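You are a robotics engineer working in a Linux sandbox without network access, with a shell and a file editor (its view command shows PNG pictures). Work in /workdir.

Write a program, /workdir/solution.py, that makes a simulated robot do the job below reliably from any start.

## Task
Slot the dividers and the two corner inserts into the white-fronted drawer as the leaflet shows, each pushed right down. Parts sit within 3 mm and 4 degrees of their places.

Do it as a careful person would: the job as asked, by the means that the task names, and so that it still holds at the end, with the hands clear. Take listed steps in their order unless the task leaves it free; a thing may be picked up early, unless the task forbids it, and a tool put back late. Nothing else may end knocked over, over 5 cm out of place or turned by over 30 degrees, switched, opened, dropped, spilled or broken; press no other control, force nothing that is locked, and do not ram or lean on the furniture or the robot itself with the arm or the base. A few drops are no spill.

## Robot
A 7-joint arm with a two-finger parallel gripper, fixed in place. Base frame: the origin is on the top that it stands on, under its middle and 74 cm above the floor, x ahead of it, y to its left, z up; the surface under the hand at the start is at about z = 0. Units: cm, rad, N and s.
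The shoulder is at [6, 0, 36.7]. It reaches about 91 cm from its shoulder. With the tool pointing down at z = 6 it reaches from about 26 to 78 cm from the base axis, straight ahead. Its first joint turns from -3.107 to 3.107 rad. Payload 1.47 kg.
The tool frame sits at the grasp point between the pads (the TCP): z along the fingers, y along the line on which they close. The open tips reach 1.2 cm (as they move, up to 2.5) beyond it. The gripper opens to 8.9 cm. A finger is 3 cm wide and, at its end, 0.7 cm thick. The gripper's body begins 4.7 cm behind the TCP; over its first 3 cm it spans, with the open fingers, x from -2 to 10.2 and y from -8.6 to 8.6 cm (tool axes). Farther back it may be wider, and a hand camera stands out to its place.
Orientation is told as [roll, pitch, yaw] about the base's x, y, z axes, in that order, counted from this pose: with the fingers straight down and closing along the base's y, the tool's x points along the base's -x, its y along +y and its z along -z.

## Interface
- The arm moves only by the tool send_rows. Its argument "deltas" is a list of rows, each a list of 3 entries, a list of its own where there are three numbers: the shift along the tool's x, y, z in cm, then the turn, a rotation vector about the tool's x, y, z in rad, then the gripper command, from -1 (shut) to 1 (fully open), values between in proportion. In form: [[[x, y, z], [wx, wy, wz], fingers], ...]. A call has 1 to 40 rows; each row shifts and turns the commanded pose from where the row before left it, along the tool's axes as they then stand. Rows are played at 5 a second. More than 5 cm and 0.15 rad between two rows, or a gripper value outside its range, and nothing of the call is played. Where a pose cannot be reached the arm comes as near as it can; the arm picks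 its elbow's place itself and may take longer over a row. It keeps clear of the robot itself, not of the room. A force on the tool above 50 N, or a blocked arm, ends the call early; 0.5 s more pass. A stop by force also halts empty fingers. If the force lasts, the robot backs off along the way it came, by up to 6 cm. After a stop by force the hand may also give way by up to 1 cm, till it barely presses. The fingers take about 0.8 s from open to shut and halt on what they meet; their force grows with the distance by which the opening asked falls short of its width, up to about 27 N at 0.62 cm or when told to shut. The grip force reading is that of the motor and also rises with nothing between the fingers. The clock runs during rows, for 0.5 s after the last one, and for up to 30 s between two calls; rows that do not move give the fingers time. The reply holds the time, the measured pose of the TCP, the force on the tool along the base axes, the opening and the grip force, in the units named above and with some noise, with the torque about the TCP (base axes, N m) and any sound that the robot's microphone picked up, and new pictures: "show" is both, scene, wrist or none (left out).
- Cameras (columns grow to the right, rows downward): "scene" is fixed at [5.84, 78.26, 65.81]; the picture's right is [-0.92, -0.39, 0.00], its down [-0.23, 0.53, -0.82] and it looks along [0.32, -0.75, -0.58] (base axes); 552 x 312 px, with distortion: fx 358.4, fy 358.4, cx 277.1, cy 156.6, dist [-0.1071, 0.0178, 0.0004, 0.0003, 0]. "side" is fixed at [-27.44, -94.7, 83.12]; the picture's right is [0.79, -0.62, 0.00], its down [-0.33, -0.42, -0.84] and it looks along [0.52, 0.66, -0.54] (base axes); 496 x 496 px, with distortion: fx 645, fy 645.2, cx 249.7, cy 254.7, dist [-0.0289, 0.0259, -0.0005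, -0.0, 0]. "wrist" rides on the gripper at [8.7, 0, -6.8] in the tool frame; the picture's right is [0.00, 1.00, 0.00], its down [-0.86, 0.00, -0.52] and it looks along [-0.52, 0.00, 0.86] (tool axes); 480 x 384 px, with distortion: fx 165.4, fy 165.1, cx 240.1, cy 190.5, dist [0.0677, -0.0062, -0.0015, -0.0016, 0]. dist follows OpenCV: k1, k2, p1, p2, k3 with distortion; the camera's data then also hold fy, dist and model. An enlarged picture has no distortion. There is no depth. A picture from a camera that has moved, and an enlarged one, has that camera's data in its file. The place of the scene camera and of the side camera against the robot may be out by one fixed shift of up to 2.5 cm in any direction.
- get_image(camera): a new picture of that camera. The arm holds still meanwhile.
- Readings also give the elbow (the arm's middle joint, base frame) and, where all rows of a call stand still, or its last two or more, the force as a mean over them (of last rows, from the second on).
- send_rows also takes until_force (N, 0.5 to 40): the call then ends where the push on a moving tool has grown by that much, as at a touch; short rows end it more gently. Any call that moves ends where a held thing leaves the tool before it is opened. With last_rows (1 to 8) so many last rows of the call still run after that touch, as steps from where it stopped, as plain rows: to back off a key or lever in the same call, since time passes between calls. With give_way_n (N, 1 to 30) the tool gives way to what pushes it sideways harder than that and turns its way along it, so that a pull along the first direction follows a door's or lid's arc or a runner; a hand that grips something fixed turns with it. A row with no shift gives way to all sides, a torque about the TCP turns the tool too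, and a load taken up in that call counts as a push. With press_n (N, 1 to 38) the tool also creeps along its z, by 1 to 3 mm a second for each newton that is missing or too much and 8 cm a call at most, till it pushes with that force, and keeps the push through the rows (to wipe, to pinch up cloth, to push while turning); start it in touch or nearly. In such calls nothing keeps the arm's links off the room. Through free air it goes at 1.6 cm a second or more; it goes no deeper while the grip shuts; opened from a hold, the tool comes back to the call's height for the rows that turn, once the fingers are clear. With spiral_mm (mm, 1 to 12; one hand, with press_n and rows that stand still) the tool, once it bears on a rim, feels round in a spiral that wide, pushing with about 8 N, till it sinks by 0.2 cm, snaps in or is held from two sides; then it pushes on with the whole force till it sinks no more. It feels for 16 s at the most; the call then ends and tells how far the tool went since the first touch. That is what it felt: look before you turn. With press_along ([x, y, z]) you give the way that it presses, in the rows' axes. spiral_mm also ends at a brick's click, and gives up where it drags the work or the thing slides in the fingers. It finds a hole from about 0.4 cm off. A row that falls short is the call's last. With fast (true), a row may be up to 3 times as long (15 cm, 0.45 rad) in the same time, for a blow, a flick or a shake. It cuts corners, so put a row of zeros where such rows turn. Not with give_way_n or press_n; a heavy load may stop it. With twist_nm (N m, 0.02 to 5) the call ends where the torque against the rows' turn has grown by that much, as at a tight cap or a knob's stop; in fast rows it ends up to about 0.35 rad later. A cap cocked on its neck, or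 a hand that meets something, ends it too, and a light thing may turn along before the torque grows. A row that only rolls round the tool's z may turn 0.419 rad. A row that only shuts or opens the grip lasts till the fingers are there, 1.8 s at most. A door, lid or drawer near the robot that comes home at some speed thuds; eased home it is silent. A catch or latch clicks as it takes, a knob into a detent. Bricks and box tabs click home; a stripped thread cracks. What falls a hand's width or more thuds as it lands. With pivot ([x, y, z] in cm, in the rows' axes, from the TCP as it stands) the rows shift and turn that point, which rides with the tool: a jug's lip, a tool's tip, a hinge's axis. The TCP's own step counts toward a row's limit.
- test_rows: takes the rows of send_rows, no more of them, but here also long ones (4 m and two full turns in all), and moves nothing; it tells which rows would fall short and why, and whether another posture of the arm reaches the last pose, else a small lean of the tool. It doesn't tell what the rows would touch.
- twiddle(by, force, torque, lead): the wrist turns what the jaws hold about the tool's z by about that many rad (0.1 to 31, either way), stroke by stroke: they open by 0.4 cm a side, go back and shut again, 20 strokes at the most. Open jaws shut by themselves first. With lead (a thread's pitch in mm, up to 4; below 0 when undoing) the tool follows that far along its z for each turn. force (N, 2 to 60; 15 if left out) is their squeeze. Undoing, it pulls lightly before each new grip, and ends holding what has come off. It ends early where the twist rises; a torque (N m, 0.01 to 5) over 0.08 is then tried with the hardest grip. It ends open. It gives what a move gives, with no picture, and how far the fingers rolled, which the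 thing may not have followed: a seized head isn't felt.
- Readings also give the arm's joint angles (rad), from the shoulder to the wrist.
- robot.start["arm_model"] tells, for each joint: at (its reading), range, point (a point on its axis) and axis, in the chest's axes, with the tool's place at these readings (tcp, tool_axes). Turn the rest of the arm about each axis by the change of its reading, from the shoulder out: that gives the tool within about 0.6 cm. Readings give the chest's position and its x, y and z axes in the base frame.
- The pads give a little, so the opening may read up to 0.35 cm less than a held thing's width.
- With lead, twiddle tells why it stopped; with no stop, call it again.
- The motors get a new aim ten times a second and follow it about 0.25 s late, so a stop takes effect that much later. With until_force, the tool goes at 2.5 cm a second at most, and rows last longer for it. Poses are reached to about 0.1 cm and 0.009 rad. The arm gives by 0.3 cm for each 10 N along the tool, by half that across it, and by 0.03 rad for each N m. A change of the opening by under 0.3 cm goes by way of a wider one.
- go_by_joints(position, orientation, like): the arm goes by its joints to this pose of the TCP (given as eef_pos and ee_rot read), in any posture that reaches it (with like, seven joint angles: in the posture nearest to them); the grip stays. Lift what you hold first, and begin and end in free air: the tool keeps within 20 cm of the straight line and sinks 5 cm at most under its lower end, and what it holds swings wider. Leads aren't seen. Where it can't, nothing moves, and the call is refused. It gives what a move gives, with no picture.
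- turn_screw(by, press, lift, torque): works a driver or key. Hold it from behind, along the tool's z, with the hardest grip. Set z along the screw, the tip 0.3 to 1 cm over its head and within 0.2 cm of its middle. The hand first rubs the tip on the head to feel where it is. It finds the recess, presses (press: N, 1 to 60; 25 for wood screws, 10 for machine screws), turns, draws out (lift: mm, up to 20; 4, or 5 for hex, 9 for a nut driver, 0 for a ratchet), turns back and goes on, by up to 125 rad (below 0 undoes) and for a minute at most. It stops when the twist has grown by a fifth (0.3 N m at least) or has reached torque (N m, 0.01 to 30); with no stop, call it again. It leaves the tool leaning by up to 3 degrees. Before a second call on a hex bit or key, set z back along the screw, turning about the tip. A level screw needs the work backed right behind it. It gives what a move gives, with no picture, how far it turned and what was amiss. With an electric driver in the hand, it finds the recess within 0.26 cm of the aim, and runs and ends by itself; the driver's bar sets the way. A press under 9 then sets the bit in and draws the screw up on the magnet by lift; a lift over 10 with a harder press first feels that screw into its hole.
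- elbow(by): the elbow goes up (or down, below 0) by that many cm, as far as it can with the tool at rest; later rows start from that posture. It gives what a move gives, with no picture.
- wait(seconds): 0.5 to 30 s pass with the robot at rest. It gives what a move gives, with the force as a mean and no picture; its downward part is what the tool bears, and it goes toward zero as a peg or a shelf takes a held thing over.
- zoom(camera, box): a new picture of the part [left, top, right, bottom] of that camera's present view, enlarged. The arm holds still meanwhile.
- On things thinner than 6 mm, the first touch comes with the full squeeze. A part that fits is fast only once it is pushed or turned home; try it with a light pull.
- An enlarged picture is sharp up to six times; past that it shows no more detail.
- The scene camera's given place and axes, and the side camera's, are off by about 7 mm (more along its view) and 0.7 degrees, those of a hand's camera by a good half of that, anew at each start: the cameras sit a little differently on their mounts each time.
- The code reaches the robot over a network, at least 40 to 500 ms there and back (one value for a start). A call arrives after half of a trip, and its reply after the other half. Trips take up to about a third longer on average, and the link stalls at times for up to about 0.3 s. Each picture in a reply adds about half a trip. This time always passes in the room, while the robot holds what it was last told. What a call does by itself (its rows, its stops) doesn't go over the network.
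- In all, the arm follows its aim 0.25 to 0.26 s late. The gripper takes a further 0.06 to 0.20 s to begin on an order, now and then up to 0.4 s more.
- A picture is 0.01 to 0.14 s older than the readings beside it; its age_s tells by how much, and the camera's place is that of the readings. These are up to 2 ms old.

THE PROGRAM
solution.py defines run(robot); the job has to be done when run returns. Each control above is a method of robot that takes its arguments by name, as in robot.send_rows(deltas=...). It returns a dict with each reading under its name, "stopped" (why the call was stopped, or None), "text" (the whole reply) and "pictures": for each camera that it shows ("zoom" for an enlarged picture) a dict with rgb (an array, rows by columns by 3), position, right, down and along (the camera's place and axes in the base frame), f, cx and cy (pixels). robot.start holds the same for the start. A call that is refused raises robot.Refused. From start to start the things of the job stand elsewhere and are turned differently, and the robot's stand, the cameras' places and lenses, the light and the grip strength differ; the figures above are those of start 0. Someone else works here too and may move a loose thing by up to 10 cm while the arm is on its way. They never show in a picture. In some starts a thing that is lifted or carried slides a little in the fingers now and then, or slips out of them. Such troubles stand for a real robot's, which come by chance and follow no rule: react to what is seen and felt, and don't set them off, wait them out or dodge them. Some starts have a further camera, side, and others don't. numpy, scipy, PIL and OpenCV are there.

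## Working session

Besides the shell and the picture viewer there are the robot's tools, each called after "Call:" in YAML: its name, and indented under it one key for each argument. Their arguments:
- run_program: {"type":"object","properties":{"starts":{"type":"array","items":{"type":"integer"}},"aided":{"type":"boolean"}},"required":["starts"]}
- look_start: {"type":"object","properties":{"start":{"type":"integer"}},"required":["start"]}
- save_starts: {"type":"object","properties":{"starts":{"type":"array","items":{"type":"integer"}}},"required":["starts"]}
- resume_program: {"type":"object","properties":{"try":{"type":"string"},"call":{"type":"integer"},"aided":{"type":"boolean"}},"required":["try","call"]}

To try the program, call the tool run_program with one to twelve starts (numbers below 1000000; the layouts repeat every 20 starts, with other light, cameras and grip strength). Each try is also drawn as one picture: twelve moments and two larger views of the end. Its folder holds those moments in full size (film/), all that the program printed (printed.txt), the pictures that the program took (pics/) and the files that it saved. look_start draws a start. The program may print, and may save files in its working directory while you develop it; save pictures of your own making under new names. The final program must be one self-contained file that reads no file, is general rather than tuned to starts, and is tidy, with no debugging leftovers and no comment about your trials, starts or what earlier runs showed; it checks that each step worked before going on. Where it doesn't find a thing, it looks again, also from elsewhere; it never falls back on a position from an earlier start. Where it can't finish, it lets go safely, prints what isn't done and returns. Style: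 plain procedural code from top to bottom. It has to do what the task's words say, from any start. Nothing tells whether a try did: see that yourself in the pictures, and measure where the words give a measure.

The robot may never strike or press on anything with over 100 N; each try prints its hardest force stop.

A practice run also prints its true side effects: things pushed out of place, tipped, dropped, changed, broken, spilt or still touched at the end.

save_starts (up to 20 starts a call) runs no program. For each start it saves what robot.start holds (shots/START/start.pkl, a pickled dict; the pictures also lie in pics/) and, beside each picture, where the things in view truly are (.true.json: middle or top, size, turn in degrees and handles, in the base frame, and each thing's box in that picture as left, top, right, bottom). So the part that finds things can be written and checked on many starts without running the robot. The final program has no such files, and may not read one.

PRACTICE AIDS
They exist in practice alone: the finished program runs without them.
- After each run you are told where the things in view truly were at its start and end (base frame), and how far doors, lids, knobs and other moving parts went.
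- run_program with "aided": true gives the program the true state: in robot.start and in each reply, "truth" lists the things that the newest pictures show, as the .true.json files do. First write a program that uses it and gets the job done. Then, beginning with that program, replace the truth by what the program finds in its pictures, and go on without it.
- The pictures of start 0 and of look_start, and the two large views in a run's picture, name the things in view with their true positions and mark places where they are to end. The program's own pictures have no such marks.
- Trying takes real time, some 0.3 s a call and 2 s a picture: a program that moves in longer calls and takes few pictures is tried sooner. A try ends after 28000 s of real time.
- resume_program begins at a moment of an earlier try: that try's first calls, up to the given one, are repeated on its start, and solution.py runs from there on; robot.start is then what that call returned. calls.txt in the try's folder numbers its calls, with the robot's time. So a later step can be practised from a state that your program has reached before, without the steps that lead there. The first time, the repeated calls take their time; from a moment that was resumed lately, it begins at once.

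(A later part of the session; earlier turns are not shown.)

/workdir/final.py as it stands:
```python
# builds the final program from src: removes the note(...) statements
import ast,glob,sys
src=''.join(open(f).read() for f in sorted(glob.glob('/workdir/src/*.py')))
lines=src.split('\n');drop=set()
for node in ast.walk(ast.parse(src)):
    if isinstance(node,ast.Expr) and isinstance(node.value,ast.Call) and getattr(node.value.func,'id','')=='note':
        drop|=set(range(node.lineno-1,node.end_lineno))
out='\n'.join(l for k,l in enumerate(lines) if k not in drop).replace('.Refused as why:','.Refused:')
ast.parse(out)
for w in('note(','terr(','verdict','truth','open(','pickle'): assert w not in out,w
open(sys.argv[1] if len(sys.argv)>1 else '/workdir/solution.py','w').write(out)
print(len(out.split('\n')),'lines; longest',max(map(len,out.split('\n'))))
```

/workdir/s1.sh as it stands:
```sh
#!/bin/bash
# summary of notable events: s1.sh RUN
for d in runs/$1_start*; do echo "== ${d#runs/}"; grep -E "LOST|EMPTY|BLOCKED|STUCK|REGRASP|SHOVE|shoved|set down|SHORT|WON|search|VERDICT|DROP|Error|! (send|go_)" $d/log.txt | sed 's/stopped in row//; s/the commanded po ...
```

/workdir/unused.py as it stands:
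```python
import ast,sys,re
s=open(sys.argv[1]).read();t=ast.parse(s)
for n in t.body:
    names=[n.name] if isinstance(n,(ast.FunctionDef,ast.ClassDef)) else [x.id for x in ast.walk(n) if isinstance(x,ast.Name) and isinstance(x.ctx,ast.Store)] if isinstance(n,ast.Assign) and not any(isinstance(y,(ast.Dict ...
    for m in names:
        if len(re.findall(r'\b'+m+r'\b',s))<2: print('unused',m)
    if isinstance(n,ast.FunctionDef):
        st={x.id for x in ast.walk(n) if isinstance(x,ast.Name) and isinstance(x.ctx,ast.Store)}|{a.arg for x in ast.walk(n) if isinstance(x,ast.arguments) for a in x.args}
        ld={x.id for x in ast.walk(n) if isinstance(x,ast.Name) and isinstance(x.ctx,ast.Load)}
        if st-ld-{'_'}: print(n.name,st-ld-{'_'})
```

Call:
run_program:
  starts: [98,99,100,101,102,103,104,105,106,107,108,109]
  aided: true

```text
start 98: the program ran to its end; ended at 691 s after 383 calls; force stops 0; side effects: none; picture: runs/031_start98/film.png
truly, at the start (base frame, cm): lengthwise divider middle [33.5, 14.8, 3.7], turned 0.0 degrees; lengthwise divider middle [33.5, 20.0, 3.7], turned 0.0 degrees; lengthwise divider middle [33.5, 25.2, 3.7], turned 0.0 degrees; long cross divider middle [33.5, -30.8, 3.7], turned 0.0 degrees; medium cross divider middle [26.7, -36.0, 3.7], turned 0.0 degrees; medium cross divider middle [26.7, -41.2, 3.7], turned 0.0 degrees; short cross divider middle [44.0, -36.0, 3.7], turned 0.0 degrees; short cross divider middle [44.0, -41.2, 3.7], turned 0.0 degrees; corner insert middle [38.5, 32.2, 4.0], turned 0.0 degrees; corner insert middle [38.5, -48.2, 4.0], turned 0.0 degrees; drawer leaflet middle [61.8, -8.0, 13.3], turned -90.0 degrees; maple drawer box middle [33.5, -8.0, 5.0], turned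 -90.0 degrees; drawer job board middle [33.5, -8.0, 1.0], turned -90.0 degrees
truly, at the end (base frame, cm): lengthwise divider middle [34.4, -15.5, 4.5], turned 0.0 degrees; lengthwise divider middle [34.3, -8.0, 4.5], turned 0.0 degrees; lengthwise divider middle [34.4, -0.5, 4.5], turned 0.0 degrees; long cross divider middle [40.3, -8.0, 4.5], turned 90.0 degrees; medium cross divider middle [34.3, -1.0, 4.5], turned -90.0 degrees; medium cross divider middle [28.3, -15.1, 4.5], turned 90.0 degrees; short cross divider middle [28.3, 2.8, 4.5], turned -90.0 degrees; short cross divider middle [34.4, -18.8, 4.5], turned 90.0 degrees; corner insert middle [43.5, 3.4, 4.8], turned -90.0 degrees; corner insert middle [43.6, -19.4, 4.8], turned 90.0 degrees; maple drawer box middle [33.5, -8.0, 5.0], turned -90.0 degrees; drawer job board middle [33.5, -8.0, 1.0], turned -90.0 degrees; drawer leaflet middle [61.8, -8.0, 13.3], turned -90.0 degrees

start 99: the program ran to its end; ended at 677 s after 320 calls; force stops 0; side effects: none; picture: runs/031_start99/film.png
truly, at the start (base frame, cm): lengthwise divider middle [33.5, 4.8, 3.7], turned 0.0 degrees; lengthwise divider middle [33.5, 10.0, 3.7], turned 0.0 degrees; lengthwise divider middle [33.5, 15.2, 3.7], turned 0.0 degrees; long cross divider middle [33.5, -40.8, 3.7], turned 0.0 degrees; medium cross divider middle [26.7, -46.0, 3.7], turned 0.0 degrees; medium cross divider middle [26.7, -51.2, 3.7], turned 0.0 degrees; short cross divider middle [44.0, -46.0, 3.7], turned 0.0 degrees; short cross divider middle [44.0, -51.2, 3.7], turned 0.0 degrees; corner insert middle [37.9, 20.8, 4.0], turned -180.0 degrees; corner insert middle [38.5, -58.2, 4.0], turned 0.0 degrees; maple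 drawer box middle [33.5, -18.0, 5.0], turned -90.0 degrees; drawer leaflet middle [62.6, -19.2, 13.3], turned -89.0 degrees; drawer job board middle [33.5, -18.0, 1.0], turned -90.0 degrees
truly, at the end (base frame, cm): lengthwise divider middle [34.3, -25.5, 4.5], turned 0.0 degrees; lengthwise divider middle [34.4, -18.0, 4.5], turned 0.0 degrees; lengthwise divider middle [34.3, -10.5, 4.5], turned 0.0 degrees; long cross divider middle [40.3, -18.0, 4.5], turned 90.0 degrees; medium cross divider middle [34.3, -11.0, 4.5], turned -90.0 degrees; medium cross divider middle [28.4, -25.0, 4.5], turned 90.0 degrees; short cross divider middle [28.3, -7.3, 4.5], turned -90.0 degrees; short cross divider middle [34.4, -28.8, 4.5], turned 90.0 degrees; corner insert middle [43.6, -6.6, 4.8], turned 90.0 degrees; corner insert middle [43.4, -29.4, 4.8], turned 90.0 degrees; maple drawer box middle [33.5, -18.0, 5.0], turned -90.0 degrees; drawer job board middle [33.5, -18.0, 1.0], turned -90.0 degrees; drawer leaflet middle [62.6, -19.2, 13.3], turned -89.0 degrees

start 100: the program ran to its end; ended at 737 s after 324 calls; force stops 0; side effects: none; picture: runs/031_start100/film.png
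truly, at the start (base frame, cm): lengthwise divider middle [33.5, 24.8, 3.7], turned 0.0 degrees; lengthwise divider middle [33.5, 30.0, 3.7], turned 0.0 degrees; lengthwise divider middle [33.5, 35.2, 3.7], turned 0.0 degrees; long cross divider middle [33.5, -20.8, 3.7], turned 0.0 degrees; medium cross divider middle [26.7, -26.0, 3.7], turned 0.0 degrees; medium cross divider middle [26.7, -31.2, 3.7], turned 0.0 degrees; short cross divider middle [44.0, -26.0, 3.7], turned 0.0 degrees; short cross divider middle [44.0, -31.2, 3.7], turned 0.0 degrees; corner insert middle [44.9, 40.7, 4.0], turned -102.0 degrees; corner insert middle [42.2, -37.8, 4.0], turned 118.0 degrees; maple drawer box middle [33.4, 2.0, 5.0], turned -90.0 degrees; drawer leaflet middle [61.8, 2.0, 13.3], turned -90.0 degrees; drawer job board middle [33.5, 2.0, 1.0], turned -90.0 degrees
truly, at the end (base frame, cm): lengthwise divider middle [34.3, -5.5, 4.5], turned 0.0 degrees; lengthwise divider middle [34.4, 2.0, 4.5], turned 0.0 degrees; lengthwise divider middle [34.3, 9.5, 4.5], turned 0.0 degrees; long cross divider middle [40.3, 2.0, 4.5], turned 90.0 degrees; medium cross divider middle [34.3, 9.0, 4.5], turned -90.0 degrees; medium cross divider middle [28.3, -5.0, 4.5], turned 90.0 degrees; short cross divider middle [28.4, 12.8, 4.5], turned -90.0 degrees; short cross divider middle [34.3, -8.8, 4.5], turned 90.0 degrees; corner insert middle [43.5, 13.4, 4.8], turned -90.0 degrees; corner insert middle [43.4, -9.4, 4.8], turned -90.0 degrees; maple drawer box middle [33.5, 2.0, 5.0], turned -90.0 degrees; drawer job board middle [33.5, 2.0, 1.0], turned -90.0 degrees; drawer leaflet middle [61.8, 2.0, 13.3], turned -90.0 degrees

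start 101: the program ran to its end; ended at 588 s after 320 calls; force stops 0; side effects: none; picture: runs/031_start101/film.png
truly, at the start (base frame, cm): lengthwise divider middle [33.5, 4.8, 3.7], turned 0.0 degrees; lengthwise divider middle [33.5, 10.0, 3.7], turned 0.0 degrees; lengthwise divider middle [33.5, 15.2, 3.7], turned 0.0 degrees; long cross divider middle [33.5, -40.8, 3.7], turned 0.0 degrees; medium cross divider middle [26.7, -46.0, 3.7], turned 0.0 degrees; medium cross divider middle [26.7, -51.2, 3.7], turned 0.0 degrees; short cross divider middle [44.0, -46.0, 3.7], turned 0.0 degrees; short cross divider middle [44.0, -51.2, 3.7], turned 0.0 degrees; corner insert middle [47.0, 21.6, 4.0], turned -124.0 degrees; corner insert middle [35.6, -60.6, 4.0], turned 99.0 degrees; drawer leaflet middle [61.8, -18.0, 13.3], turned -90.0 degrees; maple drawer box middle [33.5, -18.0, 5.0], turned -90.0 degrees; drawer job board middle [33.5, -18.0, 1.0], turned -90.0 degrees
truly, at the end (base frame, cm): lengthwise divider middle [34.3, -25.5, 4.5], turned 0.0 degrees; lengthwise divider middle [34.3, -18.0, 4.5], turned 0.0 degrees; lengthwise divider middle [34.3, -10.5, 4.5], turned 0.0 degrees; long cross divider middle [40.3, -18.0, 4.5], turned 90.0 degrees; medium cross divider middle [34.3, -11.0, 4.5], turned -90.0 degrees; medium cross divider middle [28.4, -25.1, 4.5], turned 90.0 degrees; short cross divider middle [28.3, -7.2, 4.5], turned -90.0 degrees; short cross divider middle [34.4, -28.8, 4.5], turned 90.0 degrees; corner insert middle [43.6, -6.6, 4.8], turned -90.0 degrees; corner insert middle [43.3, -29.4, 4.8], turned -90.0 degrees; maple drawer box middle [33.5, -18.0, 5.0], turned -90.0 degrees; drawer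 job board middle [33.5, -18.0, 1.0], turned -90.0 degrees; drawer leaflet middle [61.8, -18.0, 13.3], turned -90.0 degrees

start 102: the program ran to its end; ended at 637 s after 321 calls; force stops 0; side effects: none; picture: runs/031_start102/film.png
truly, at the start (base frame, cm): lengthwise divider middle [33.5, 24.8, 3.7], turned 0.0 degrees; lengthwise divider middle [33.5, 30.0, 3.7], turned 0.0 degrees; lengthwise divider middle [33.5, 35.2, 3.7], turned 0.0 degrees; long cross divider middle [33.5, -20.8, 3.7], turned 0.0 degrees; medium cross divider middle [26.7, -26.0, 3.7], turned 0.0 degrees; medium cross divider middle [26.7, -31.2, 3.7], turned 0.0 degrees; short cross divider middle [44.0, -26.0, 3.7], turned 0.0 degrees; short cross divider middle [44.0, -31.2, 3.7], turned 0.0 degrees; corner insert middle [38.5, 42.2, 4.0], turned 0.0 degrees; corner insert middle [41.2, -40.4, 4.0], turned -92.0 degrees; crew t-shirt middle [23.0, 61.7, 4.6]; washing tray middle [37.0, 63.5, 2.5], turned -90.0 degrees
truly, at the end (base frame, cm): lengthwise divider middle [34.3, -5.5, 4.5], turned 0.0 degrees; lengthwise divider middle [34.3, 2.0, 4.5], turned 0.0 degrees; lengthwise divider middle [34.3, 9.5, 4.5], turned 0.0 degrees; long cross divider middle [40.3, 2.0, 4.5], turned 90.0 degrees; medium cross divider middle [34.3, 9.0, 4.5], turned -90.0 degrees; medium cross divider middle [28.3, -5.0, 4.5], turned 90.0 degrees; short cross divider middle [28.3, 12.8, 4.5], turned -90.0 degrees; short cross divider middle [34.3, -8.8, 4.5], turned 90.0 degrees; corner insert middle [43.5, 13.4, 4.8], turned -90.0 degrees; corner insert middle [43.5, -9.4, 4.8], turned -90.0 degrees; maple drawer box middle [33.5, 2.0, 5.0], turned -90.0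 degrees; drawer job board middle [33.5, 2.0, 1.0], turned -90.0 degrees; drawer leaflet middle [61.8, 0.4, 13.3], turned -90.0 degrees

start 103: the program ran to its end; ended at 596 s after 321 calls; force stops 0; side effects: none; picture: runs/031_start103/film.png
truly, at the start (base frame, cm): lengthwise divider middle [33.5, 9.8, 3.7], turned 0.0 degrees; lengthwise divider middle [33.5, 15.0, 3.7], turned 0.0 degrees; lengthwise divider middle [33.5, 20.2, 3.7], turned 0.0 degrees; long cross divider middle [33.5, -35.8, 3.7], turned 0.0 degrees; medium cross divider middle [26.7, -41.0, 3.7], turned 0.0 degrees; medium cross divider middle [26.7, -46.2, 3.7], turned 0.0 degrees; short cross divider middle [44.0, -41.0, 3.7], turned 0.0 degrees; short cross divider middle [44.0, -46.2, 3.7], turned 0.0 degrees; corner insert middle [38.3, 25.6, 4.0], turned 160.0 degrees; corner insert middle [41.2, -53.1, 4.0], turned -178.0 degrees; drawer leaflet middle [61.8, -13.0, 13.3], turned -90.0 degrees; maple drawer box middle [33.5, -13.0, 5.0], turned -90.0 degrees; drawer job board middle [33.5, -13.0, 1.0], turned -90.0 degrees
truly, at the end (base frame, cm): lengthwise divider middle [34.3, -20.5, 4.5], turned 0.0 degrees; lengthwise divider middle [34.4, -13.0, 4.5], turned 0.0 degrees; lengthwise divider middle [34.4, -5.5, 4.5], turned 0.0 degrees; long cross divider middle [40.3, -13.0, 4.5], turned 90.0 degrees; medium cross divider middle [34.3, -6.0, 4.5], turned -90.0 degrees; medium cross divider middle [28.3, -20.0, 4.5], turned 90.0 degrees; short cross divider middle [28.4, -2.2, 4.5], turned -89.0 degrees; short cross divider middle [34.4, -23.8, 4.5], turned 90.0 degrees; corner insert middle [43.5, -1.5, 4.8], turned 90.0 degrees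; corner insert middle [43.6, -24.2, 4.8], turned -90.0 degrees; maple drawer box middle [33.5, -13.0, 5.0], turned -90.0 degrees; drawer job board middle [33.5, -13.0, 1.0], turned -90.0 degrees; drawer leaflet middle [61.8, -13.0, 13.3], turned -90.0 degrees

start 104: the program ran to its end; ended at 952 s after 494 calls; force stops 0; side effects: none; picture: runs/031_start104/film.png
truly, at the start (base frame, cm): lengthwise divider middle [33.5, 19.8, 3.7], turned 0.0 degrees; lengthwise divider middle [33.5, 25.0, 3.7], turned 0.0 degrees; lengthwise divider middle [33.5, 30.2, 3.7], turned 0.0 degrees; long cross divider middle [33.5, -25.8, 3.7], turned 0.0 degrees; medium cross divider middle [26.7, -31.0, 3.7], turned 0.0 degrees; medium cross divider middle [26.7, -36.2, 3.7], turned 0.0 degrees; short cross divider middle [44.0, -31.0, 3.7], turned 0.0 degrees; short cross divider middle [44.0, -36.2, 3.7], turned 0.0 degrees; corner insert middle [38.5, 37.2, 4.0], turned 0.0 degrees; corner insert middle [38.5, -43.2, 4.0], turned 0.0 degrees; drawer leaflet middle [61.8, -3.0, 13.3], turned -90.0 degrees; maple drawer box middle [33.4, -3.0, 5.0], turned -90.0 degrees; drawer job board middle [33.5, -3.0, 1.0], turned -90.0 degrees
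truly, at the end (base frame, cm): lengthwise divider middle [34.3, -10.5, 4.5], turned 0.0 degrees; lengthwise divider middle [34.3, -3.0, 4.5], turned 0.0 degrees; lengthwise divider middle [34.3, 4.5, 4.5], turned 0.0 degrees; long cross divider middle [40.3, -3.0, 4.5], turned 90.0 degrees; medium cross divider middle [34.3, 4.0, 4.5], turned -90.0 degrees; medium cross divider middle [28.3, -10.0, 4.5], turned 90.0 degrees; short cross divider middle [28.3, 7.8, 4.5], turned -90.0 degrees; short cross divider middle [34.4, -13.8, 4.5], turned 90.0 degrees; corner insert middle [43.3, 8.4, 4.8], turned -90.0 degrees; corner insert middle [43.4, -14.5, 4.8], turned 90.0 degrees; maple drawer box middle [33.5, -3.0, 5.0], turned -90.0 degrees; drawer job board middle [33.5, -3.0, 1.0], turned -90.0 degrees; drawer leaflet middle [61.8, -3.0, 13.3], turned -90.0 degrees

start 105: the program ran to its end; ended at 587 s after 316 calls; force stops 0; side effects: none; picture: runs/031_start105/film.png
truly, at the start (base frame, cm): lengthwise divider middle [33.5, 4.8, 3.7], turned 0.0 degrees; lengthwise divider middle [33.5, 10.0, 3.7], turned 0.0 degrees; lengthwise divider middle [33.5, 15.2, 3.7], turned 0.0 degrees; long cross divider middle [33.5, -40.8, 3.7], turned 0.0 degrees; medium cross divider middle [26.7, -46.0, 3.7], turned 0.0 degrees; medium cross divider middle [26.7, -51.2, 3.7], turned 0.0 degrees; short cross divider middle [44.0, -46.0, 3.7], turned 0.0 degrees; short cross divider middle [44.0, -51.2, 3.7], turned 0.0 degrees; corner insert middle [40.6, 21.3, 4.0], turned 71.0 degrees; corner insert middle [39.6, -60.2, 4.0], turned -42.0 degrees; maple drawer box middle [33.5, -18.0, 5.0], turned -90.0 degrees; drawer job board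 middle [33.5, -18.0, 1.0], turned -90.0 degrees; drawer leaflet middle [62.2, -17.9, 13.3], turned -91.0 degrees
truly, at the end (base frame, cm): lengthwise divider middle [34.3, -25.5, 4.5], turned 0.0 degrees; lengthwise divider middle [34.4, -18.0, 4.5], turned 0.0 degrees; lengthwise divider middle [34.4, -10.5, 4.5], turned 0.0 degrees; long cross divider middle [40.3, -18.0, 4.5], turned 90.0 degrees; medium cross divider middle [34.3, -11.0, 4.5], turned -90.0 degrees; medium cross divider middle [28.4, -25.1, 4.5], turned 90.0 degrees; short cross divider middle [28.4, -7.2, 4.5], turned -90.0 degrees; short cross divider middle [34.3, -28.8, 4.5], turned 90.0 degrees; corner insert middle [43.5, -6.6, 4.8], turned 90.0 degrees; corner insert middle [43.5, -29.3, 4.8], turned 90.0 degrees; maple drawer box middle [33.5, -18.0, 5.0], turned -90.0 degrees; drawer job board middle [33.5, -18.0, 1.0], turned -90.0 degrees; drawer leaflet middle [62.2, -17.9, 13.3], turned -91.0 degrees

start 106: the program ran to its end; ended at 566 s after 307 calls; force stops 0; side effects: none; picture: runs/031_start106/film.png
truly, at the start (base frame, cm): lengthwise divider middle [33.5, 14.8, 3.7], turned 0.0 degrees; lengthwise divider middle [33.5, 20.0, 3.7], turned 0.0 degrees; lengthwise divider middle [33.5, 25.2, 3.7], turned 0.0 degrees; long cross divider middle [33.5, -30.8, 3.7], turned 0.0 degrees; medium cross divider middle [26.7, -36.0, 3.7], turned 0.0 degrees; medium cross divider middle [26.7, -41.2, 3.7], turned 0.0 degrees; short cross divider middle [44.0, -36.0, 3.7], turned 0.0 degrees; short cross divider middle [44.0, -41.2, 3.7], turned 0.0 degrees; corner insert middle [46.5, 32.4, 4.0], turned -146.0 degrees; corner insert middle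 [41.4, -47.3, 4.0], turned 78.0 degrees; crew t-shirt middle [23.1, 51.7, 4.6]
truly, at the end (base frame, cm): lengthwise divider middle [34.4, -15.5, 4.5], turned 0.0 degrees; lengthwise divider middle [34.4, -8.0, 4.5], turned 0.0 degrees; lengthwise divider middle [34.3, -0.5, 4.5], turned 0.0 degrees; long cross divider middle [40.3, -8.0, 4.5], turned 90.0 degrees; medium cross divider middle [34.4, -0.9, 4.5], turned -90.0 degrees; medium cross divider middle [28.4, -15.0, 4.5], turned 90.0 degrees; short cross divider middle [28.3, 2.8, 4.5], turned -90.0 degrees; short cross divider middle [34.3, -18.8, 4.5], turned 90.0 degrees; corner insert middle [43.6, 3.4, 4.8], turned 90.0 degrees; corner insert middle [43.6, -19.4, 4.8], turned 90.0 degrees; maple drawer box middle [33.5, -8.0, 5.0], turned -90.0 degrees; drawer job board middle [33.5, -8.0, 1.0], turned -90.0 degrees; drawer leaflet middle [61.8, -8.0, 13.3], turned -90.0 degrees

start 107: the program ran to its end; ended at 558 s after 303 calls; force stops 0; side effects: none; picture: runs/031_start107/film.png
truly, at the start (base frame, cm): lengthwise divider middle [33.5, 14.8, 3.7], turned 0.0 degrees; lengthwise divider middle [33.5, 20.0, 3.7], turned 0.0 degrees; lengthwise divider middle [33.5, 25.2, 3.7], turned 0.0 degrees; long cross divider middle [33.5, -30.8, 3.7], turned 0.0 degrees; medium cross divider middle [26.7, -36.0, 3.7], turned 0.0 degrees; medium cross divider middle [26.7, -41.2, 3.7], turned 0.0 degrees; short cross divider middle [44.0, -36.0, 3.7], turned 0.0 degrees; short cross divider middle [44.0, -41.2, 3.7], turned 0.0 degrees; corner insert middle [45.3, 31.2, 4.0], turned 115.0 degrees; corner insert middle [38.5, -48.2, 4.0], turned 0.0 degrees;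 drawer leaflet middle [61.8, -8.0, 13.3], turned -90.0 degrees; maple drawer box middle [33.5, -8.0, 5.0], turned -90.0 degrees; drawer job board middle [33.5, -8.0, 1.0], turned -90.0 degrees
truly, at the end (base frame, cm): lengthwise divider middle [34.3, -15.5, 4.5], turned 0.0 degrees; lengthwise divider middle [34.4, -8.0, 4.5], turned 0.0 degrees; lengthwise divider middle [34.4, -0.5, 4.5], turned 0.0 degrees; long cross divider middle [40.3, -8.0, 4.5], turned 90.0 degrees; medium cross divider middle [34.4, -1.0, 4.5], turned -90.0 degrees; medium cross divider middle [28.4, -15.1, 4.5], turned 90.0 degrees; short cross divider middle [28.4, 2.8, 4.5], turned -90.0 degrees; short cross divider middle [34.3, -18.8, 4.5], turned 90.0 degrees; corner insert middle [43.6, 3.4, 4.8], turned 90.0 degrees; corner insert middle [43.6, -19.4, 4.8], turned 90.0 degrees; maple drawer box middle [33.5, -8.0, 5.0], turned -90.0 degrees; drawer job board middle [33.5, -8.0, 1.0], turned -90.0 degrees; drawer leaflet middle [61.8, -8.0, 13.3], turned -90.0 degrees

start 108: the program ran to its end; ended at 1305 s after 654 calls; force stops 0; side effects: none; picture: runs/031_start108/film.png
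truly, at the start (base frame, cm): lengthwise divider middle [33.5, 24.8, 3.7], turned 0.0 degrees; lengthwise divider middle [33.5, 30.0, 3.7], turned 0.0 degrees; lengthwise divider middle [33.5, 35.2, 3.7], turned 0.0 degrees; long cross divider middle [33.5, -20.8, 3.7], turned 0.0 degrees; medium cross divider middle [26.7, -26.0, 3.7], turned 0.0 degrees; medium cross divider middle [26.7, -31.2, 3.7], turned 0.0 degrees; short cross divider middle [44.0, -26.0, 3.7], turned 0.0 degrees; short cross divider middle [44.0, -31.2, 3.7], turned 0.0 degrees; corner insert middle [42.8, 42.9, 4.0], turned -70.0 degrees; corner insert middle [38.5, -38.2, 4.0], turned 0.0 degrees; drawer leaflet middle [62.1, 2.5, 13.3], turned -89.0 degrees; maple drawer box middle [33.4, 2.0, 5.0], turned -90.0 degrees; drawer job board middle [33.5, 2.0, 1.0], turned -90.0 degrees
truly, at the end (base frame, cm): lengthwise divider middle [34.4, -5.2, 4.5], turned 0.0 degrees; lengthwise divider middle [34.3, 2.3, 4.5], turned 0.0 degrees; lengthwise divider middle [34.4, 9.9, 4.5], turned 0.0 degrees; long cross divider middle [40.4, 2.3, 4.5], turned 90.0 degrees; medium cross divider middle [34.3, 9.3, 4.5], turned -90.0 degrees; medium cross divider middle [28.3, -4.7, 4.5], turned 90.0 degrees; short cross divider middle [28.4, 13.2, 4.5], turned -90.0 degrees; short cross divider middle [34.3, -8.5, 4.5], turned 89.0 degrees; corner insert middle [43.5, 13.6, 4.8], turned -91.0 degrees; corner insert middle [43.4, -9.1, 4.8], turned 90.0 degrees; maple drawer box middle [33.5, 2.3, 5.0], turned -90.0 degrees; drawer job board middle [33.5, 2.0, 1.0], turned -90.0 degrees; drawer leaflet middle [62.1, 2.5, 13.3], turned -89.0 degrees

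start 109: the program ran to its end; ended at 682 s after 376 calls; force stops 0; side effects: none; picture: runs/031_start109/film.png
truly, at the start (base frame, cm): lengthwise divider middle [33.5, 24.8, 3.7], turned 0.0 degrees; lengthwise divider middle [33.5, 30.0, 3.7], turned 0.0 degrees; lengthwise divider middle [33.5, 35.2, 3.7], turned 0.0 degrees; long cross divider middle [33.5, -20.8, 3.7], turned 0.0 degrees; medium cross divider middle [26.7, -26.0, 3.7], turned 0.0 degrees; medium cross divider middle [26.7, -31.2, 3.7], turned 0.0 degrees; short cross divider middle [44.0, -26.0, 3.7], turned 0.0 degrees; short cross divider middle [44.0, -31.2, 3.7], turned 0.0 degrees; corner insert middle [45.4, 41.5, 4.0], turned 154.0 degrees; corner insert middle [35.6, -36.9, 4.0], turned -151.0 degrees
truly, at the end (base frame, cm): lengthwise divider middle [34.4, -5.5, 4.5], turned 0.0 degrees; lengthwise divider middle [34.4, 2.0, 4.5], turned 0.0 degrees; lengthwise divider middle [34.3, 9.5, 4.5], turned 0.0 degrees; long cross divider middle [40.3, 2.0, 4.5], turned 90.0 degrees; medium cross divider middle [34.3, 9.0, 4.5], turned -90.0 degrees; medium cross divider middle [28.4, -5.0, 4.5], turned 90.0 degrees; short cross divider middle [28.4, 12.7, 4.5], turned -90.0 degrees; short cross divider middle [34.4, -8.8, 4.5], turned 89.0 degrees; corner insert middle [43.6, 13.4, 4.8], turned 90.0 degrees; corner insert middle [43.6, -9.5, 4.8], turned -90.0 degrees; maple drawer box middle [33.5, 2.0, 5.0], turned -90.0 degrees; drawer job board middle [33.5, 2.0, 1.0], turned -90.0 degrees; drawer leaflet middle [62.1, 2.5, 13.3], turned -90.0 degrees
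```

```bash
cd /workdir && ./s1.sh 031 150 3; cat devlog.py
```

```text
== 031_start100
VERDICT ok 736.2
== 031_start101
VERDICT ok 588.1
== 031_start102
VERDICT ok 636.1
== 031_start103
VERDICT ok 596.3
== 031_start104
     ! send_rows 471.5 [43.79, -36.71, 15.64] F [0.5, 0.8, -0.5] op 0.0  16: the held thing left the tool; the commanded pose is [] []
  LOST 0.0 [43.79, -36.71, 15.64] 471.5
  search 0 0.89 0.61 at [ 36.3 -34.3   1.8] ypr [107  -3 -83] err [0.05 0.01 0.12] true yaw 107 tilt 82 496.2
  search 1 0.91 0.59 at [ 36.4 -34.3   1.8] ypr [107  -3 -81] err [0.05 0.01 0.14] true yaw 107 tilt 82 526.7
  REGRASP
  set down 0.16 5.5
  search 0 0.88 0.59 at [ 37.7 -18.6   8.3] ypr [-180    0  -89] err [ 0.05 -0.04  0.07] true yaw -180 tilt 90 606.8
  REGRASP
  set down 0.61 0.58
  search 0 0.7 0.52 at [ 33.4 -25.8   3.7] ypr [-180    0    0] err [ 0.02 -0.02 -0.03] true yaw 180 tilt 0 684.4
  EMPTY 0.04
  search 0 1.18 0.56 at [ 30.  -41.8   4. ] ypr [-180    0    1] err [ 0.02  0.01 -0.02] true yaw 0 tilt 0 781.6
  search 1 1.34 0.62 at [ 30.  -41.8   4. ] ypr [-180   -1    0] err [-0.03 -0.03  0.  ] true yaw 0 tilt 0 815.1
VERDICT ok 951.5
== 031_start105
VERDICT ok 587.1
== 031_start106
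VERDICT ok 565.9
== 031_start107
VERDICT ok 558.4
== 031_start108
     ! send_rows 220.3 [33.71, 32.77, 15.61] F [0.6, -0.1, -0.4] op 0.0  9: the held thing left the tool; the commanded pose is  [] []
  LOST 0.0 [33.71, 32.77, 15.61] 220.3
  search 0 0.94 0.69 at [33.1 35.2  3.8] ypr [ 0  0 -1] err [-0.01 -0.02  0.06] true yaw 0 tilt 0 245.8
     ! send_rows 278.7 [33.8, 15.83, 15.89] F [0.8, 0.0, -0.7] op 0.0  15: the held thing left the tool; the commanded pose is [] ['heard: thud']
  LOST 0.0 [33.8, 15.83, 15.89] 278.7
  search 0 0.98 0.8 at [33.4 27.7  3.7] ypr [180   0   0] err [-0.07  0.05 -0.03] true yaw 0 tilt 0 311.2
  search 1 1.01 0.76 at [33.5 27.7  3.7] ypr [0 0 0] err [-0.04  0.02  0.05] true yaw 0 tilt 0 345.3
     ! send_rows 494.3 [29.01, -16.77, 15.6] F [-0.5, -0.3, 0.5] op 0.0  25: the held thing left the tool; the commanded pose is [] []
  LOST 0.0 [29.01, -16.77, 15.6] 494.3
  search 0 0.72 0.72 at [ 28.5 -25.2   4.3] ypr [-82 -20  87] err [-0.05  0.02  0.04] true yaw -82 tilt 87 529.8
  search 1 0.84 0.61 at [ 28.5 -25.2   4.3] ypr [-82 -20  87] err [-0.06  0.03  0.01] true yaw -82 tilt 87 577.4
  REGRASP
  set down 0.27 0.61
  EMPTY 0.0
  search 0 1.03 0.54 at [ 44.7 -37.2   3.9] ypr [178  -2   1] err [-0.1  -0.01 -0.1 ] true yaw -2 tilt 0 961.8
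  search 1 1.17 0.49 at [ 44.8 -37.2   4. ] ypr [178   0   0] err [-0.04 -0.01  0.02] true yaw -2 tilt 0 999.3
  LOST 0.02 [44.78, -37.2, 16.65] 1030.9
  search 0 1.22 0.5 at [ 44.7 -37.2   4. ] ypr [-130    0    0] err [-0.07 -0.05  0.02] true yaw 50 tilt 0 1060.7
  search 0 1.1 0.58 at [ 44.6 -37.5   4. ] ypr [-102    0    0] err [-0.    0.04  0.02] true yaw 78 tilt 0 1115.7
  search 1 1.11 0.51 at [ 44.6 -37.5   4. ] ypr [78  0  0] err [-0.02  0.02  0.02] true yaw 78 tilt 0 1148.0
VERDICT ok 1304.1
== 031_start109
  search 0 1.24 0.52 at [ 41.5 -37.5   4. ] ypr [-156    1   -1] err [0.12 0.01 0.01] true yaw -156 tilt 0 494.3
  search 1 1.16 0.53 at [ 41.5 -37.5   3.9] ypr [24  0  1] err [ 0.05 -0.02 -0.09] true yaw -156 tilt 0 524.0
VERDICT ok 682.1
== 031_start98
     ! send_rows 374.8 [36.5, -16.02, 15.39] F [0.5, 0.1, 0.2] op 0.01  27: the held thing left the tool; the commanded pose is [] []
  LOST 0.01 [36.5, -16.02, 15.39] 374.8
  search 0 0.48 0.67 at [ 41.2 -32.    4.8] ypr [-89  -2   0] err [-0.04 -0.1   0.07] true yaw -90 tilt 0 402.0
  search 1 0.7 0.55 at [ 41.1 -31.9   4.7] ypr [-90   0   0] err [-0.1  -0.01  0.03] true yaw -90 tilt 0 427.7
VERDICT ok 691.2
== 031_start99
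VERDICT ok 675.8


# ---- development only
import pickle as _pk, traceback as _tb
LOG=[];_F=[];_S=[]
DROPS=0.0
KIND={'lengthwise divider':'lengthwise','long cross divider':'long','medium cross divider':'medium','short cross divider':'short','corner insert':'cup'}
def note(*a,case=None):
    if case:
        job,part,T=case
        LOG.append(dict(call='case',time=job['reply']['time'],T=T,index=[p is part for p in job['parts']].index(True),drawer=job['drawer'],board=job['board'],light=job['light'],mount=job['mount'],parts=[{k:v for k,v in p.items() if k!='shape'} for p in job['parts']]))
    if not _F: _F.append(open('log.txt','w'))
    np.set_printoptions(precision=2,suppress=True,linewidth=200)
    print(*a,file=_F[0],flush=True);LOG.append(dict(call='note',text=' '.join(str(x) for x in a)))
def _things():
    t=_S[0].truth or [];return t['things'] if isinstance(t,dict) else t
def terr(job,part,T):
    k='cup' if part['shape']['cup'] else part['kind']
    e=Rotation.from_matrix(T[:3,:3]).as_euler('ZYX',degrees=True).round()
    s='at %s ypr %s'%(T[:3,3].round(1),e.astype(int))
    c=[x for x in _things() if KIND.get(x['name'])==k]
    if not c: return s
    x=min(c,key=lambda x:np.linalg.norm(np.array(x['centre'])-T[:3,3]))
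    return s+' err %s true yaw %g tilt %g'%((T[:3,3]-x['centre']).round(2),x['yaw'],x['tilt'])
_locate=locate
def locate(job,part):
    part['n']=part.get('n',0)+1
    if part['n']>17: raise Stuck('dev limit')
    return _locate(job,part)
def verdict(job):
    bad=[]
    if 'drawer' in job:
        for y in (0,): look(job,job['drawer']@hand_pose([0,y,26],0,0.4))
    th=_things()
    if not th or 'drawer' not in job: return
    for kind,x,y,yaw in LEAFLET:
        k='cup' if kind in('teal','white') else kind
        T=job['drawer']@pose([x,y,FLOOR+SHAPES[kind]['half'][2]],yaw*Z)
        c=[t for t in th if KIND.get(t['name'])==k]
        t=min(c,key=lambda t:np.linalg.norm(np.array(t['centre'])-T[:3,3])) if c else None
        if t is None or np.linalg.norm(np.array(t['centre'])-T[:3,3])>0.3 or t['tilt']>3: bad.append((kind,None if t is None else ((np.array(t['centre'])-T[:3,3]).round(2),t['tilt'])))
    note('VERDICT',bad or 'ok',job['reply']['time'])
class Spy:
    def __init__(s,robot):
        s.r=robot;s.start=robot.start;s.Refused=robot.Refused;s.last=robot.start;s.truth=robot.start.get('truth');_S.append(s);s.n=0;s.cool=0
        s.rng=np.random.default_rng(int(np.asarray(list(robot.start['pictures'].values())[0]['rgb']).sum()))
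    def __getattr__(s,name):
        def call(**kw):
            r=None
            if name=='send_rows' and DROPS: r=s.drop(kw)
            if r is None: r=getattr(s.r,name)(**kw)
            if 'eef_pos' in r: s.last=r
            if r.get('truth'): s.truth=r['truth']
            q={k:v for k,v in r.items() if k not in('pictures','text','truth')};q['call']=name;q['args']={k:v for k,v in kw.items() if k!='deltas'}
            if r.get('pictures'):
                q={**{k:v for k,v in s.last.items() if k not in('pictures','text','truth')},**q};q['truth']=r.get('truth')
                q['pictures']={k:dict(p,rgb=cv2.imencode('.png',p['rgb'])[1]) for k,p in r['pictures'].items()}
            LOG.append(q)
            short=[r[k] for k in r if k.startswith('out of reach')];heard=[l for l in r['text'].split('\n') if 'heard' in l]
            if 'eef_pos' in r and (short or heard or (r['stopped'] and "row's line" not in r['stopped'])):
                note('     !',name,r['time'],r['eef_pos'],'F',r['force'],'op',r['opening'],(r['stopped'] or '')[:70],short,heard)
            return r
        return call
    def drop(s,kw):
        rows=kw['deltas']
        if 'until_force' in kw or len(rows)<9 or any(x[2]!=-1 for x in rows) or not 0.3<s.last['opening']<7: return None
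        s.n+=1
        if s.rng.random()>DROPS or s.cool>s.n: return None
        s.cool=s.n+4
        k=int(s.rng.integers(0,min(len(rows)-5,29)));g=min(1,(s.last['opening']+0.9)/4.43-1)
        note('     DROP at row',k,'of',len(rows))
        r=s.r.send_rows(deltas=rows[:k]+[[a,b,g] for a,b,_ in rows[k:k+3]]+[[[0,0,0],[0,0,0],g]]*3+[[[0,0,0],[0,0,0],-1]]*5)
        return dict(r,stopped='the held thing left the tool; the commanded pose is now the measured one')
RESUME=None
if RESUME:
    import base64
    def survey(job):
        c=_pk.loads(base64.b64decode(RESUME));job.update({k:c[k] for k in('drawer','board','light','mount')})
        for p,q in zip(job['parts'],c['parts']): p.update(q);p.setdefault('seat',None)
        part=job['parts'][c['index']];part.update(pose=c['T'],settled=False);job['grip']=-1 if job['reply']['opening']<1 else 1
        fit_part(job,part);raise Stuck('resumed part done')
_run=run
def run(robot):
    try: _run(Spy(robot))
    except Exception: note(_tb.format_exc());print('CRASH')
    finally: _pk.dump(LOG,open('log.pkl','wb'))
```

```bash
cd /workdir && grep -hE "^  (before|after|cup in hand)" runs/031_start10[134]/log.txt | cut -c1-200
```

```text
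  cup in hand 0.59 0.59 at [ 43.6 -29.5  14. ] ypr [-90   0   0] err [ 0.01  0.02 -0.07] true yaw -90 tilt 1
  before at [ 43.5 -29.4   4.8] ypr [-90   0   0] err [ 0.1   0.24 -0.08] true yaw -90 tilt 1
  after [-1.1, -1.0, 3.0] [ 0.29 -0.45  0.01] at [ 43.5 -29.4   4.8] ypr [-90   0   0] err [0.2  0.04 0.02] true yaw -90 tilt 0
  cup in hand 0.56 0.56 at [43.6 -6.6 13.9] ypr [90  0  0] err [-0.04 -0.09  0.03] true yaw -90 tilt 0
  before at [43.5 -6.6  4.8] ypr [90  0  0] err [-0.14 -0.02  0.02] true yaw -90 tilt 0
  after [0.2, 1.2, 3.8] [ 0.16  0.29 -0.03] at [43.5 -6.6  4.8] ypr [90  0  0] err [-0.14 -0.02  0.02] true yaw -90 tilt 0
  cup in hand 0.61 0.64 at [ 43.3 -24.5  13.8] ypr [90  0  0] err [ 0.05 -0.05 -0.07] true yaw -90 tilt 0
  before at [ 43.5 -24.4   4.8] ypr [90  0  0] err [-0.02  0.12  0.02] true yaw -90 tilt 0
  after [-0.4, -0.8, 2.8] [ 0.09 -0.38  0.04] at [ 43.5 -24.4   4.8] ypr [90  0  0] err [-0.12 -0.18  0.02] true yaw -90 tilt 0
  cup in hand 0.56 0.56 at [43.7 -1.6 13.9] ypr [90  0  0] err [-0.01  0.03  0.05] true yaw 90 tilt 0
  before at [43.5 -1.6  4.8] ypr [90  0  0] err [-0.15 -0.09  0.02] true yaw 90 tilt 0
  after [0.2, 1.4, 2.8] [0.15 0.26 0.02] at [43.5 -1.6  4.8] ypr [90  0  0] err [-0.15 -0.09  0.02] true yaw 90 tilt 0
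  cup in hand 0.64 0.64 at [ 43.5 -14.5  13.9] ypr [-90   1   0] err [-0.   -0.09 -0.13] true yaw 90 tilt 0
  before at [ 43.5 -14.4   4.8] ypr [-90   0   0] err [ 0.1  -0.19  0.02] true yaw 90 tilt 0
  after [0.2, -1.0, 3.3] [ 0.07 -0.34 -0.01] at [ 43.5 -14.4   4.8] ypr [-90   0   0] err [0.1  0.11 0.02] true yaw 90 tilt 0
  cup in hand 0.42 0.56 at [43.5  8.6 14.5] ypr [90  0  0] err [ 0.04 -0.03  0.06] true yaw -90 tilt 0
  before at [43.5  8.4  4.8] ypr [90  0  0] err [ 0.06 -0.12 -0.08] true yaw -90 tilt 1
  after [0.6, 0.2, 2.2] [0.23 0.38 0.05] at [43.5  8.4  4.8] ypr [90  0  0] err [ 0.16 -0.02  0.02] true yaw -90 tilt 0
```

```bash
cd /workdir && cat src/c_find.py; python3 final.py /tmp/f.py; python3 unused.py /tmp/f.py; awk 'length>120{print FILENAME": "FNR": "$0}' /tmp/f.py
```

```text
# ---------------------------------------------------------------- searching

def edge_maps(view):
    """How much of an edge there is near each pixel, for eight directions of its normal."""
    if "edges" not in view:
        image = cv2.GaussianBlur(view["image"], (0, 0), 0.7)
        image = image / 8, 20 + image.mean(2, keepdims=True)
        gx, gy = (cv2.Sobel(image[0], cv2.CV_32F, 1 - k, k) / image[1] for k in (0, 1))
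        size = np.array([np.sqrt(((np.cos(a) * gx + np.sin(a) * gy) ** 2).mean(2)) for a in np.arange(8) * PI / 8],
                        np.float32)
        size = np.maximum(size - 1.3 * np.roll(size, 4, 0), 0)
        view["edges"] = np.array([cv2.GaussianBlur(s * s / (s * s + 0.02 ** 2), (0, 0), 1.0) for s in size])
    return view["edges"]


def pixel_index(view, pixels, depth):
    """Rows and columns of the pixels, and whether they are in the picture."""
    height, width = view["image"].shape[:2]
    columns, rows = np.rint(np.clip(pixels[..., 0], -1, width)), np.rint(np.clip(pixels[..., 1], -1, height))
    inside = (columns >= 0) & (columns < width) & (rows >= 0) & (rows < height) & (depth > 1)
    return (rows * inside).astype(int), (columns * inside).astype(int), inside


def edge_evidence(view, points, ahead):
    """Edge strength at points, for edges that run toward the points ahead."""
    pixels, depth = project(view, points)
    along = project(view, ahead)[0] - pixels
    direction = np.rint(np.arctan2(along[..., 0], -along[..., 1]) * 8 / PI).astype(int) % 8
    rows, columns, inside = pixel_index(view, pixels, depth)
    return edge_maps(view)[direction, rows, columns] * inside


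def best_apart(poses, values, count):
    """The numbers of the best poses, leaving out those that are much like a better one."""
    order = np.argsort(-values)[:20 * count]
    cells = np.rint(np.concatenate([poses[order, :3, 3] / 1.5, 3 * poses[order, :3, 0], 2 * poses[order, :3, 1]], 1))
    return order[np.sort(np.unique(cells, axis=0, return_index=True)[1])[:count]]


def climb(score, poses, slack, counts, rng):
    """Improve poses by random steps that shrink, keeping fewer of them each round. The best comes first."""
    values = score(poses)
    for n, count in enumerate(counts):
        best = best_apart(poses, values, count)
        poses, values = poses[best], values[best]
        copies = max(4, 600 // len(poses))
        steps = rng.normal(size=(len(poses) * copies, 6)) * slack * 0.8 ** n
        steps *= rng.random(steps.shape) < 0.6
        tries = np.repeat(poses, copies, 0) @ pose(steps[:, :3], steps[:, 3:])
        results = score(tries).reshape(-1, copies)
        better = results.max(1) > values
        winners = np.arange(len(poses)) * copies + results.argmax(1)
        poses[better], values[better] = tries[winners[better]], results.max(1)[better]
    return poses[np.argsort(-values)]


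def search_drawer(view, rng):
    """The best pose for the drawer in one picture from above, and the share of its edges found."""
    shape = SHAPES["drawer"]
    points = shape["points"][::7]
    ahead = points + 0.1 * shape["along"][::7]

    def score(poses):
        return np.concatenate([edge_evidence(view, carry(some, points), carry(some, ahead)).mean(1)
                               for some in np.array_split(poses, 1 + len(poses) // 4000)])

    x, y = view["tool"][:2, 3]
    x, y, yaw = (grid.ravel() for grid in np.meshgrid(x + np.arange(-12, 12, 0.7), y + np.arange(-30, 30, 0.7),
                                                      np.arange(-0.6, 0.61, 0.05)))
    poses = pose(np.stack([x, y, np.full_like(x, BOARD_TOP)], 1), np.outer(yaw, Z))
    best = climb(score, poses, [0.4, 0.4, 0.4, 0, 0, 0.02], [300, 200, 100, 50, 20, 10], rng)[0]
    return fit_pose([view], shape, best, [1, 1, 1, 0.02, 0.02, 0.05], [], [4, 3, 2])


def tones_of(view):
    """The tones at every second pixel of a view. Also notes the depth of the hand there."""
    view["hand"] = depth_map(view, view["tool"], hand_boxes(view["opening"]), -0.15)
    image = cv2.resize(view["image"], None, fx=0.5, fy=0.5, interpolation=cv2.INTER_AREA)
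    return cv2.medianBlur((np.log(image + 16) @ TONES.T).astype(np.float32), 3)


def board_tones(views, drawer):
    """The tones that the board has in this light."""
    board, samples = np.array([box([-17, -43, -1], [15, 43, 0])]), []
    for view in views:
        tones, hidden = tones_of(view), depth_map(view, drawer, SHAPES["drawer"]["boxes"], -0.3)
        samples.append(tones[depth_map(view, drawer, board) < np.minimum(view["hand"], hidden)])
    return np.median(np.vstack(samples), 0)


def colour_odds(view, light):
    """For each colour, how much every second pixel speaks for it (up to 1) or against it (down to -1.5)."""
    if "odds" not in view:
        tones, likely = tones_of(view) - light, {}
        for name, mean, spread, fade in COLOURS:
            miss = tones - mean
            miss[..., 1] += fade * miss[..., 0]
            likely[name] = likely.get(name, 0) + (1 + ((miss / spread) ** 2).sum(2) / 6) ** -4.5 / np.prod(spread)
        total = sum(likely.values())
        view["odds"] = {name: np.clip(0.5 * np.log(p / (total - p + 1e-9) + 1e-9) + 0.3, -1.5, 1)
                        for name, p in likely.items()}
    return view["odds"]


def backdrop(job, view, part):
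    """What a view tells about a part, beyond the other things that are known.

    Gives the evidence for its colour, how far an edge may count as the part's, and the depth of those things.
    The room around the board has the colours of wood too, so there they count for little.
    """
    colour = part["shape"]["colour"]
    odds = colour_odds(view, job["light"])[colour].copy()
    trust = np.clip(1 + 0.45 * cv2.dilate(odds, np.ones((3, 3))), 0, 1)
    if not part["shape"]["cup"]:
        around = np.isinf(depth_map(view, job["board"], np.array([box([-23, -47, 0], [19, 46, 5])])))
        odds[around] = np.minimum(odds[around], 0.2)
    depth = view["hand"]
    cache = view.setdefault("depths", {})
    for T, shape in known(job, part):
        key = T.tobytes()
        if key not in cache:
            cache[key] = depth_map(view, T, shape["boxes"], -0.1)
        if shape["colour"] == colour:
            odds[np.isfinite(cache[key])] = np.minimum(odds[np.isfinite(cache[key])], 0)
        depth = np.minimum(depth, cache[key])
    return odds, trust, depth


def colour_evidence(view, odds, known_depth, points):
    """Colour evidence at points (0 where they are hidden), and whether they are in sight."""
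    pixels, depth = project(view, points)
    rows, columns, inside = pixel_index(view, pixels, depth)
    seen = inside & (depth < known_depth[rows // 2, columns // 2] + 0.4)
    return odds[rows // 2, columns // 2] * seen, seen


def part_score(views, backdrops, shape, poses, stride):
    """How well the colours and edges in the views bear out each of the poses of a part (about 1 at best)."""
    points = shape["points"][::stride]
    body, ahead = carry(poses, shape["body"]), carry(poses, points + 0.1 * shape["along"][::stride])
    points = carry(poses, points)
    colours = edges = 0
    for view, (odds, trust, depth) in zip(views, backdrops):
        colours += np.array(colour_evidence(view, odds, depth, body))
        weight, seen = colour_evidence(view, trust, depth, points)
        seen &= shows(view, shape, poses, stride)
        edges += np.array([(weight * edge_evidence(view, points, ahead) - 0.25) * seen, seen])
    return 0.6 * (colours[0] / (colours[1] + 1)).mean(1) + 2 * (edges[0] / (edges[1] + 1)).mean(1)


def unrest(gaps):
    """How unlikely poses are, by the gaps between their points and all else: they float, or they cut into things."""
    return 0.15 * np.maximum(gaps.min(1) - 0.7, 0) + 2 * (gaps < -0.2).mean(1)


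def search_part(job, views, part, upright):
    """The few poses of a part that the views bear out best, with the known things set aside."""
    rng, shape = job["rng"], part["shape"]
    backdrops = [backdrop(job, view, part) for view in views]
    corner, cell = job["board"][:3, 3] - [22, 47, BOARD_TOP + 0.7], 0.7
    grid = corner + cell * (np.stack(np.indices((66, 133, 24)), -1) + 0.5)
    votes, sights = sum(np.array(colour_evidence(view, odds, depth, grid))
                        for view, (odds, _, depth) in zip(views, backdrops))
    gaps = clearance(grid, solids(known(job, part)) + racks(job) + [ground(job)], 3.0)
    votes = np.where(gaps < -0.3, -1, votes / (sights + 1))

    def sample(field, poses, points, order):
        cells = (carry(poses, points) - corner) / cell - 0.5
        return map_coordinates(field, np.moveaxis(cells, -1, 0), order=order, mode="nearest")

    def rough_score(poses):
        afloat = np.maximum(sample(gaps, poses, shape["body"], 0).min(1) - 1.3, 0)
        return 0.6 * sample(votes, poses, shape["body"], 0).mean(1) - 0.15 * afloat

    def score(poses):
        return part_score(views, backdrops, shape, poses, 5) - unrest(sample(gaps, poses, shape["points"][::3], 1))

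    count = 40000 if upright else 120000
    weights = np.maximum(votes.ravel(), 0.001) ** 2
    spots = grid.reshape(-1, 3)[rng.choice(votes.size, count, p=weights / weights.sum())]
    poses = pose(spots, np.outer(rng.uniform(-PI, PI, count), Z))
    if upright:
        poses[:, 2, 3] = job["board"][2, 3] + shape["half"][2]
    else:
        quarters = np.array([0 * X, X, -X, 2 * X, Y, -Y])[rng.integers(6, size=count)] * PI / 2
        leans = rng.normal(size=(count, 3)) * [0.6, 0.3, 0] * rng.random((count, 1))
        poses = poses @ pose(turn=leans) @ pose(turn=quarters)
    poses = poses[best_apart(poses, np.concatenate([rough_score(some) for some in np.split(poses, 10)]), 1500)]

    turn = 0.7 / shape["half"][0]
    slack = [0.7, 0.4, 0, 0, 0, turn] if upright else [0.7, 0.6, 0.6, 0.2, turn, turn]
    counts = [200, 100, 50, 25, 12, 6] if upright else [500, 300, 200, 150, 100, 50, 25, 12, 6]
    return climb(score, poses, slack, counts, rng)
1731 lines; longest 120
```

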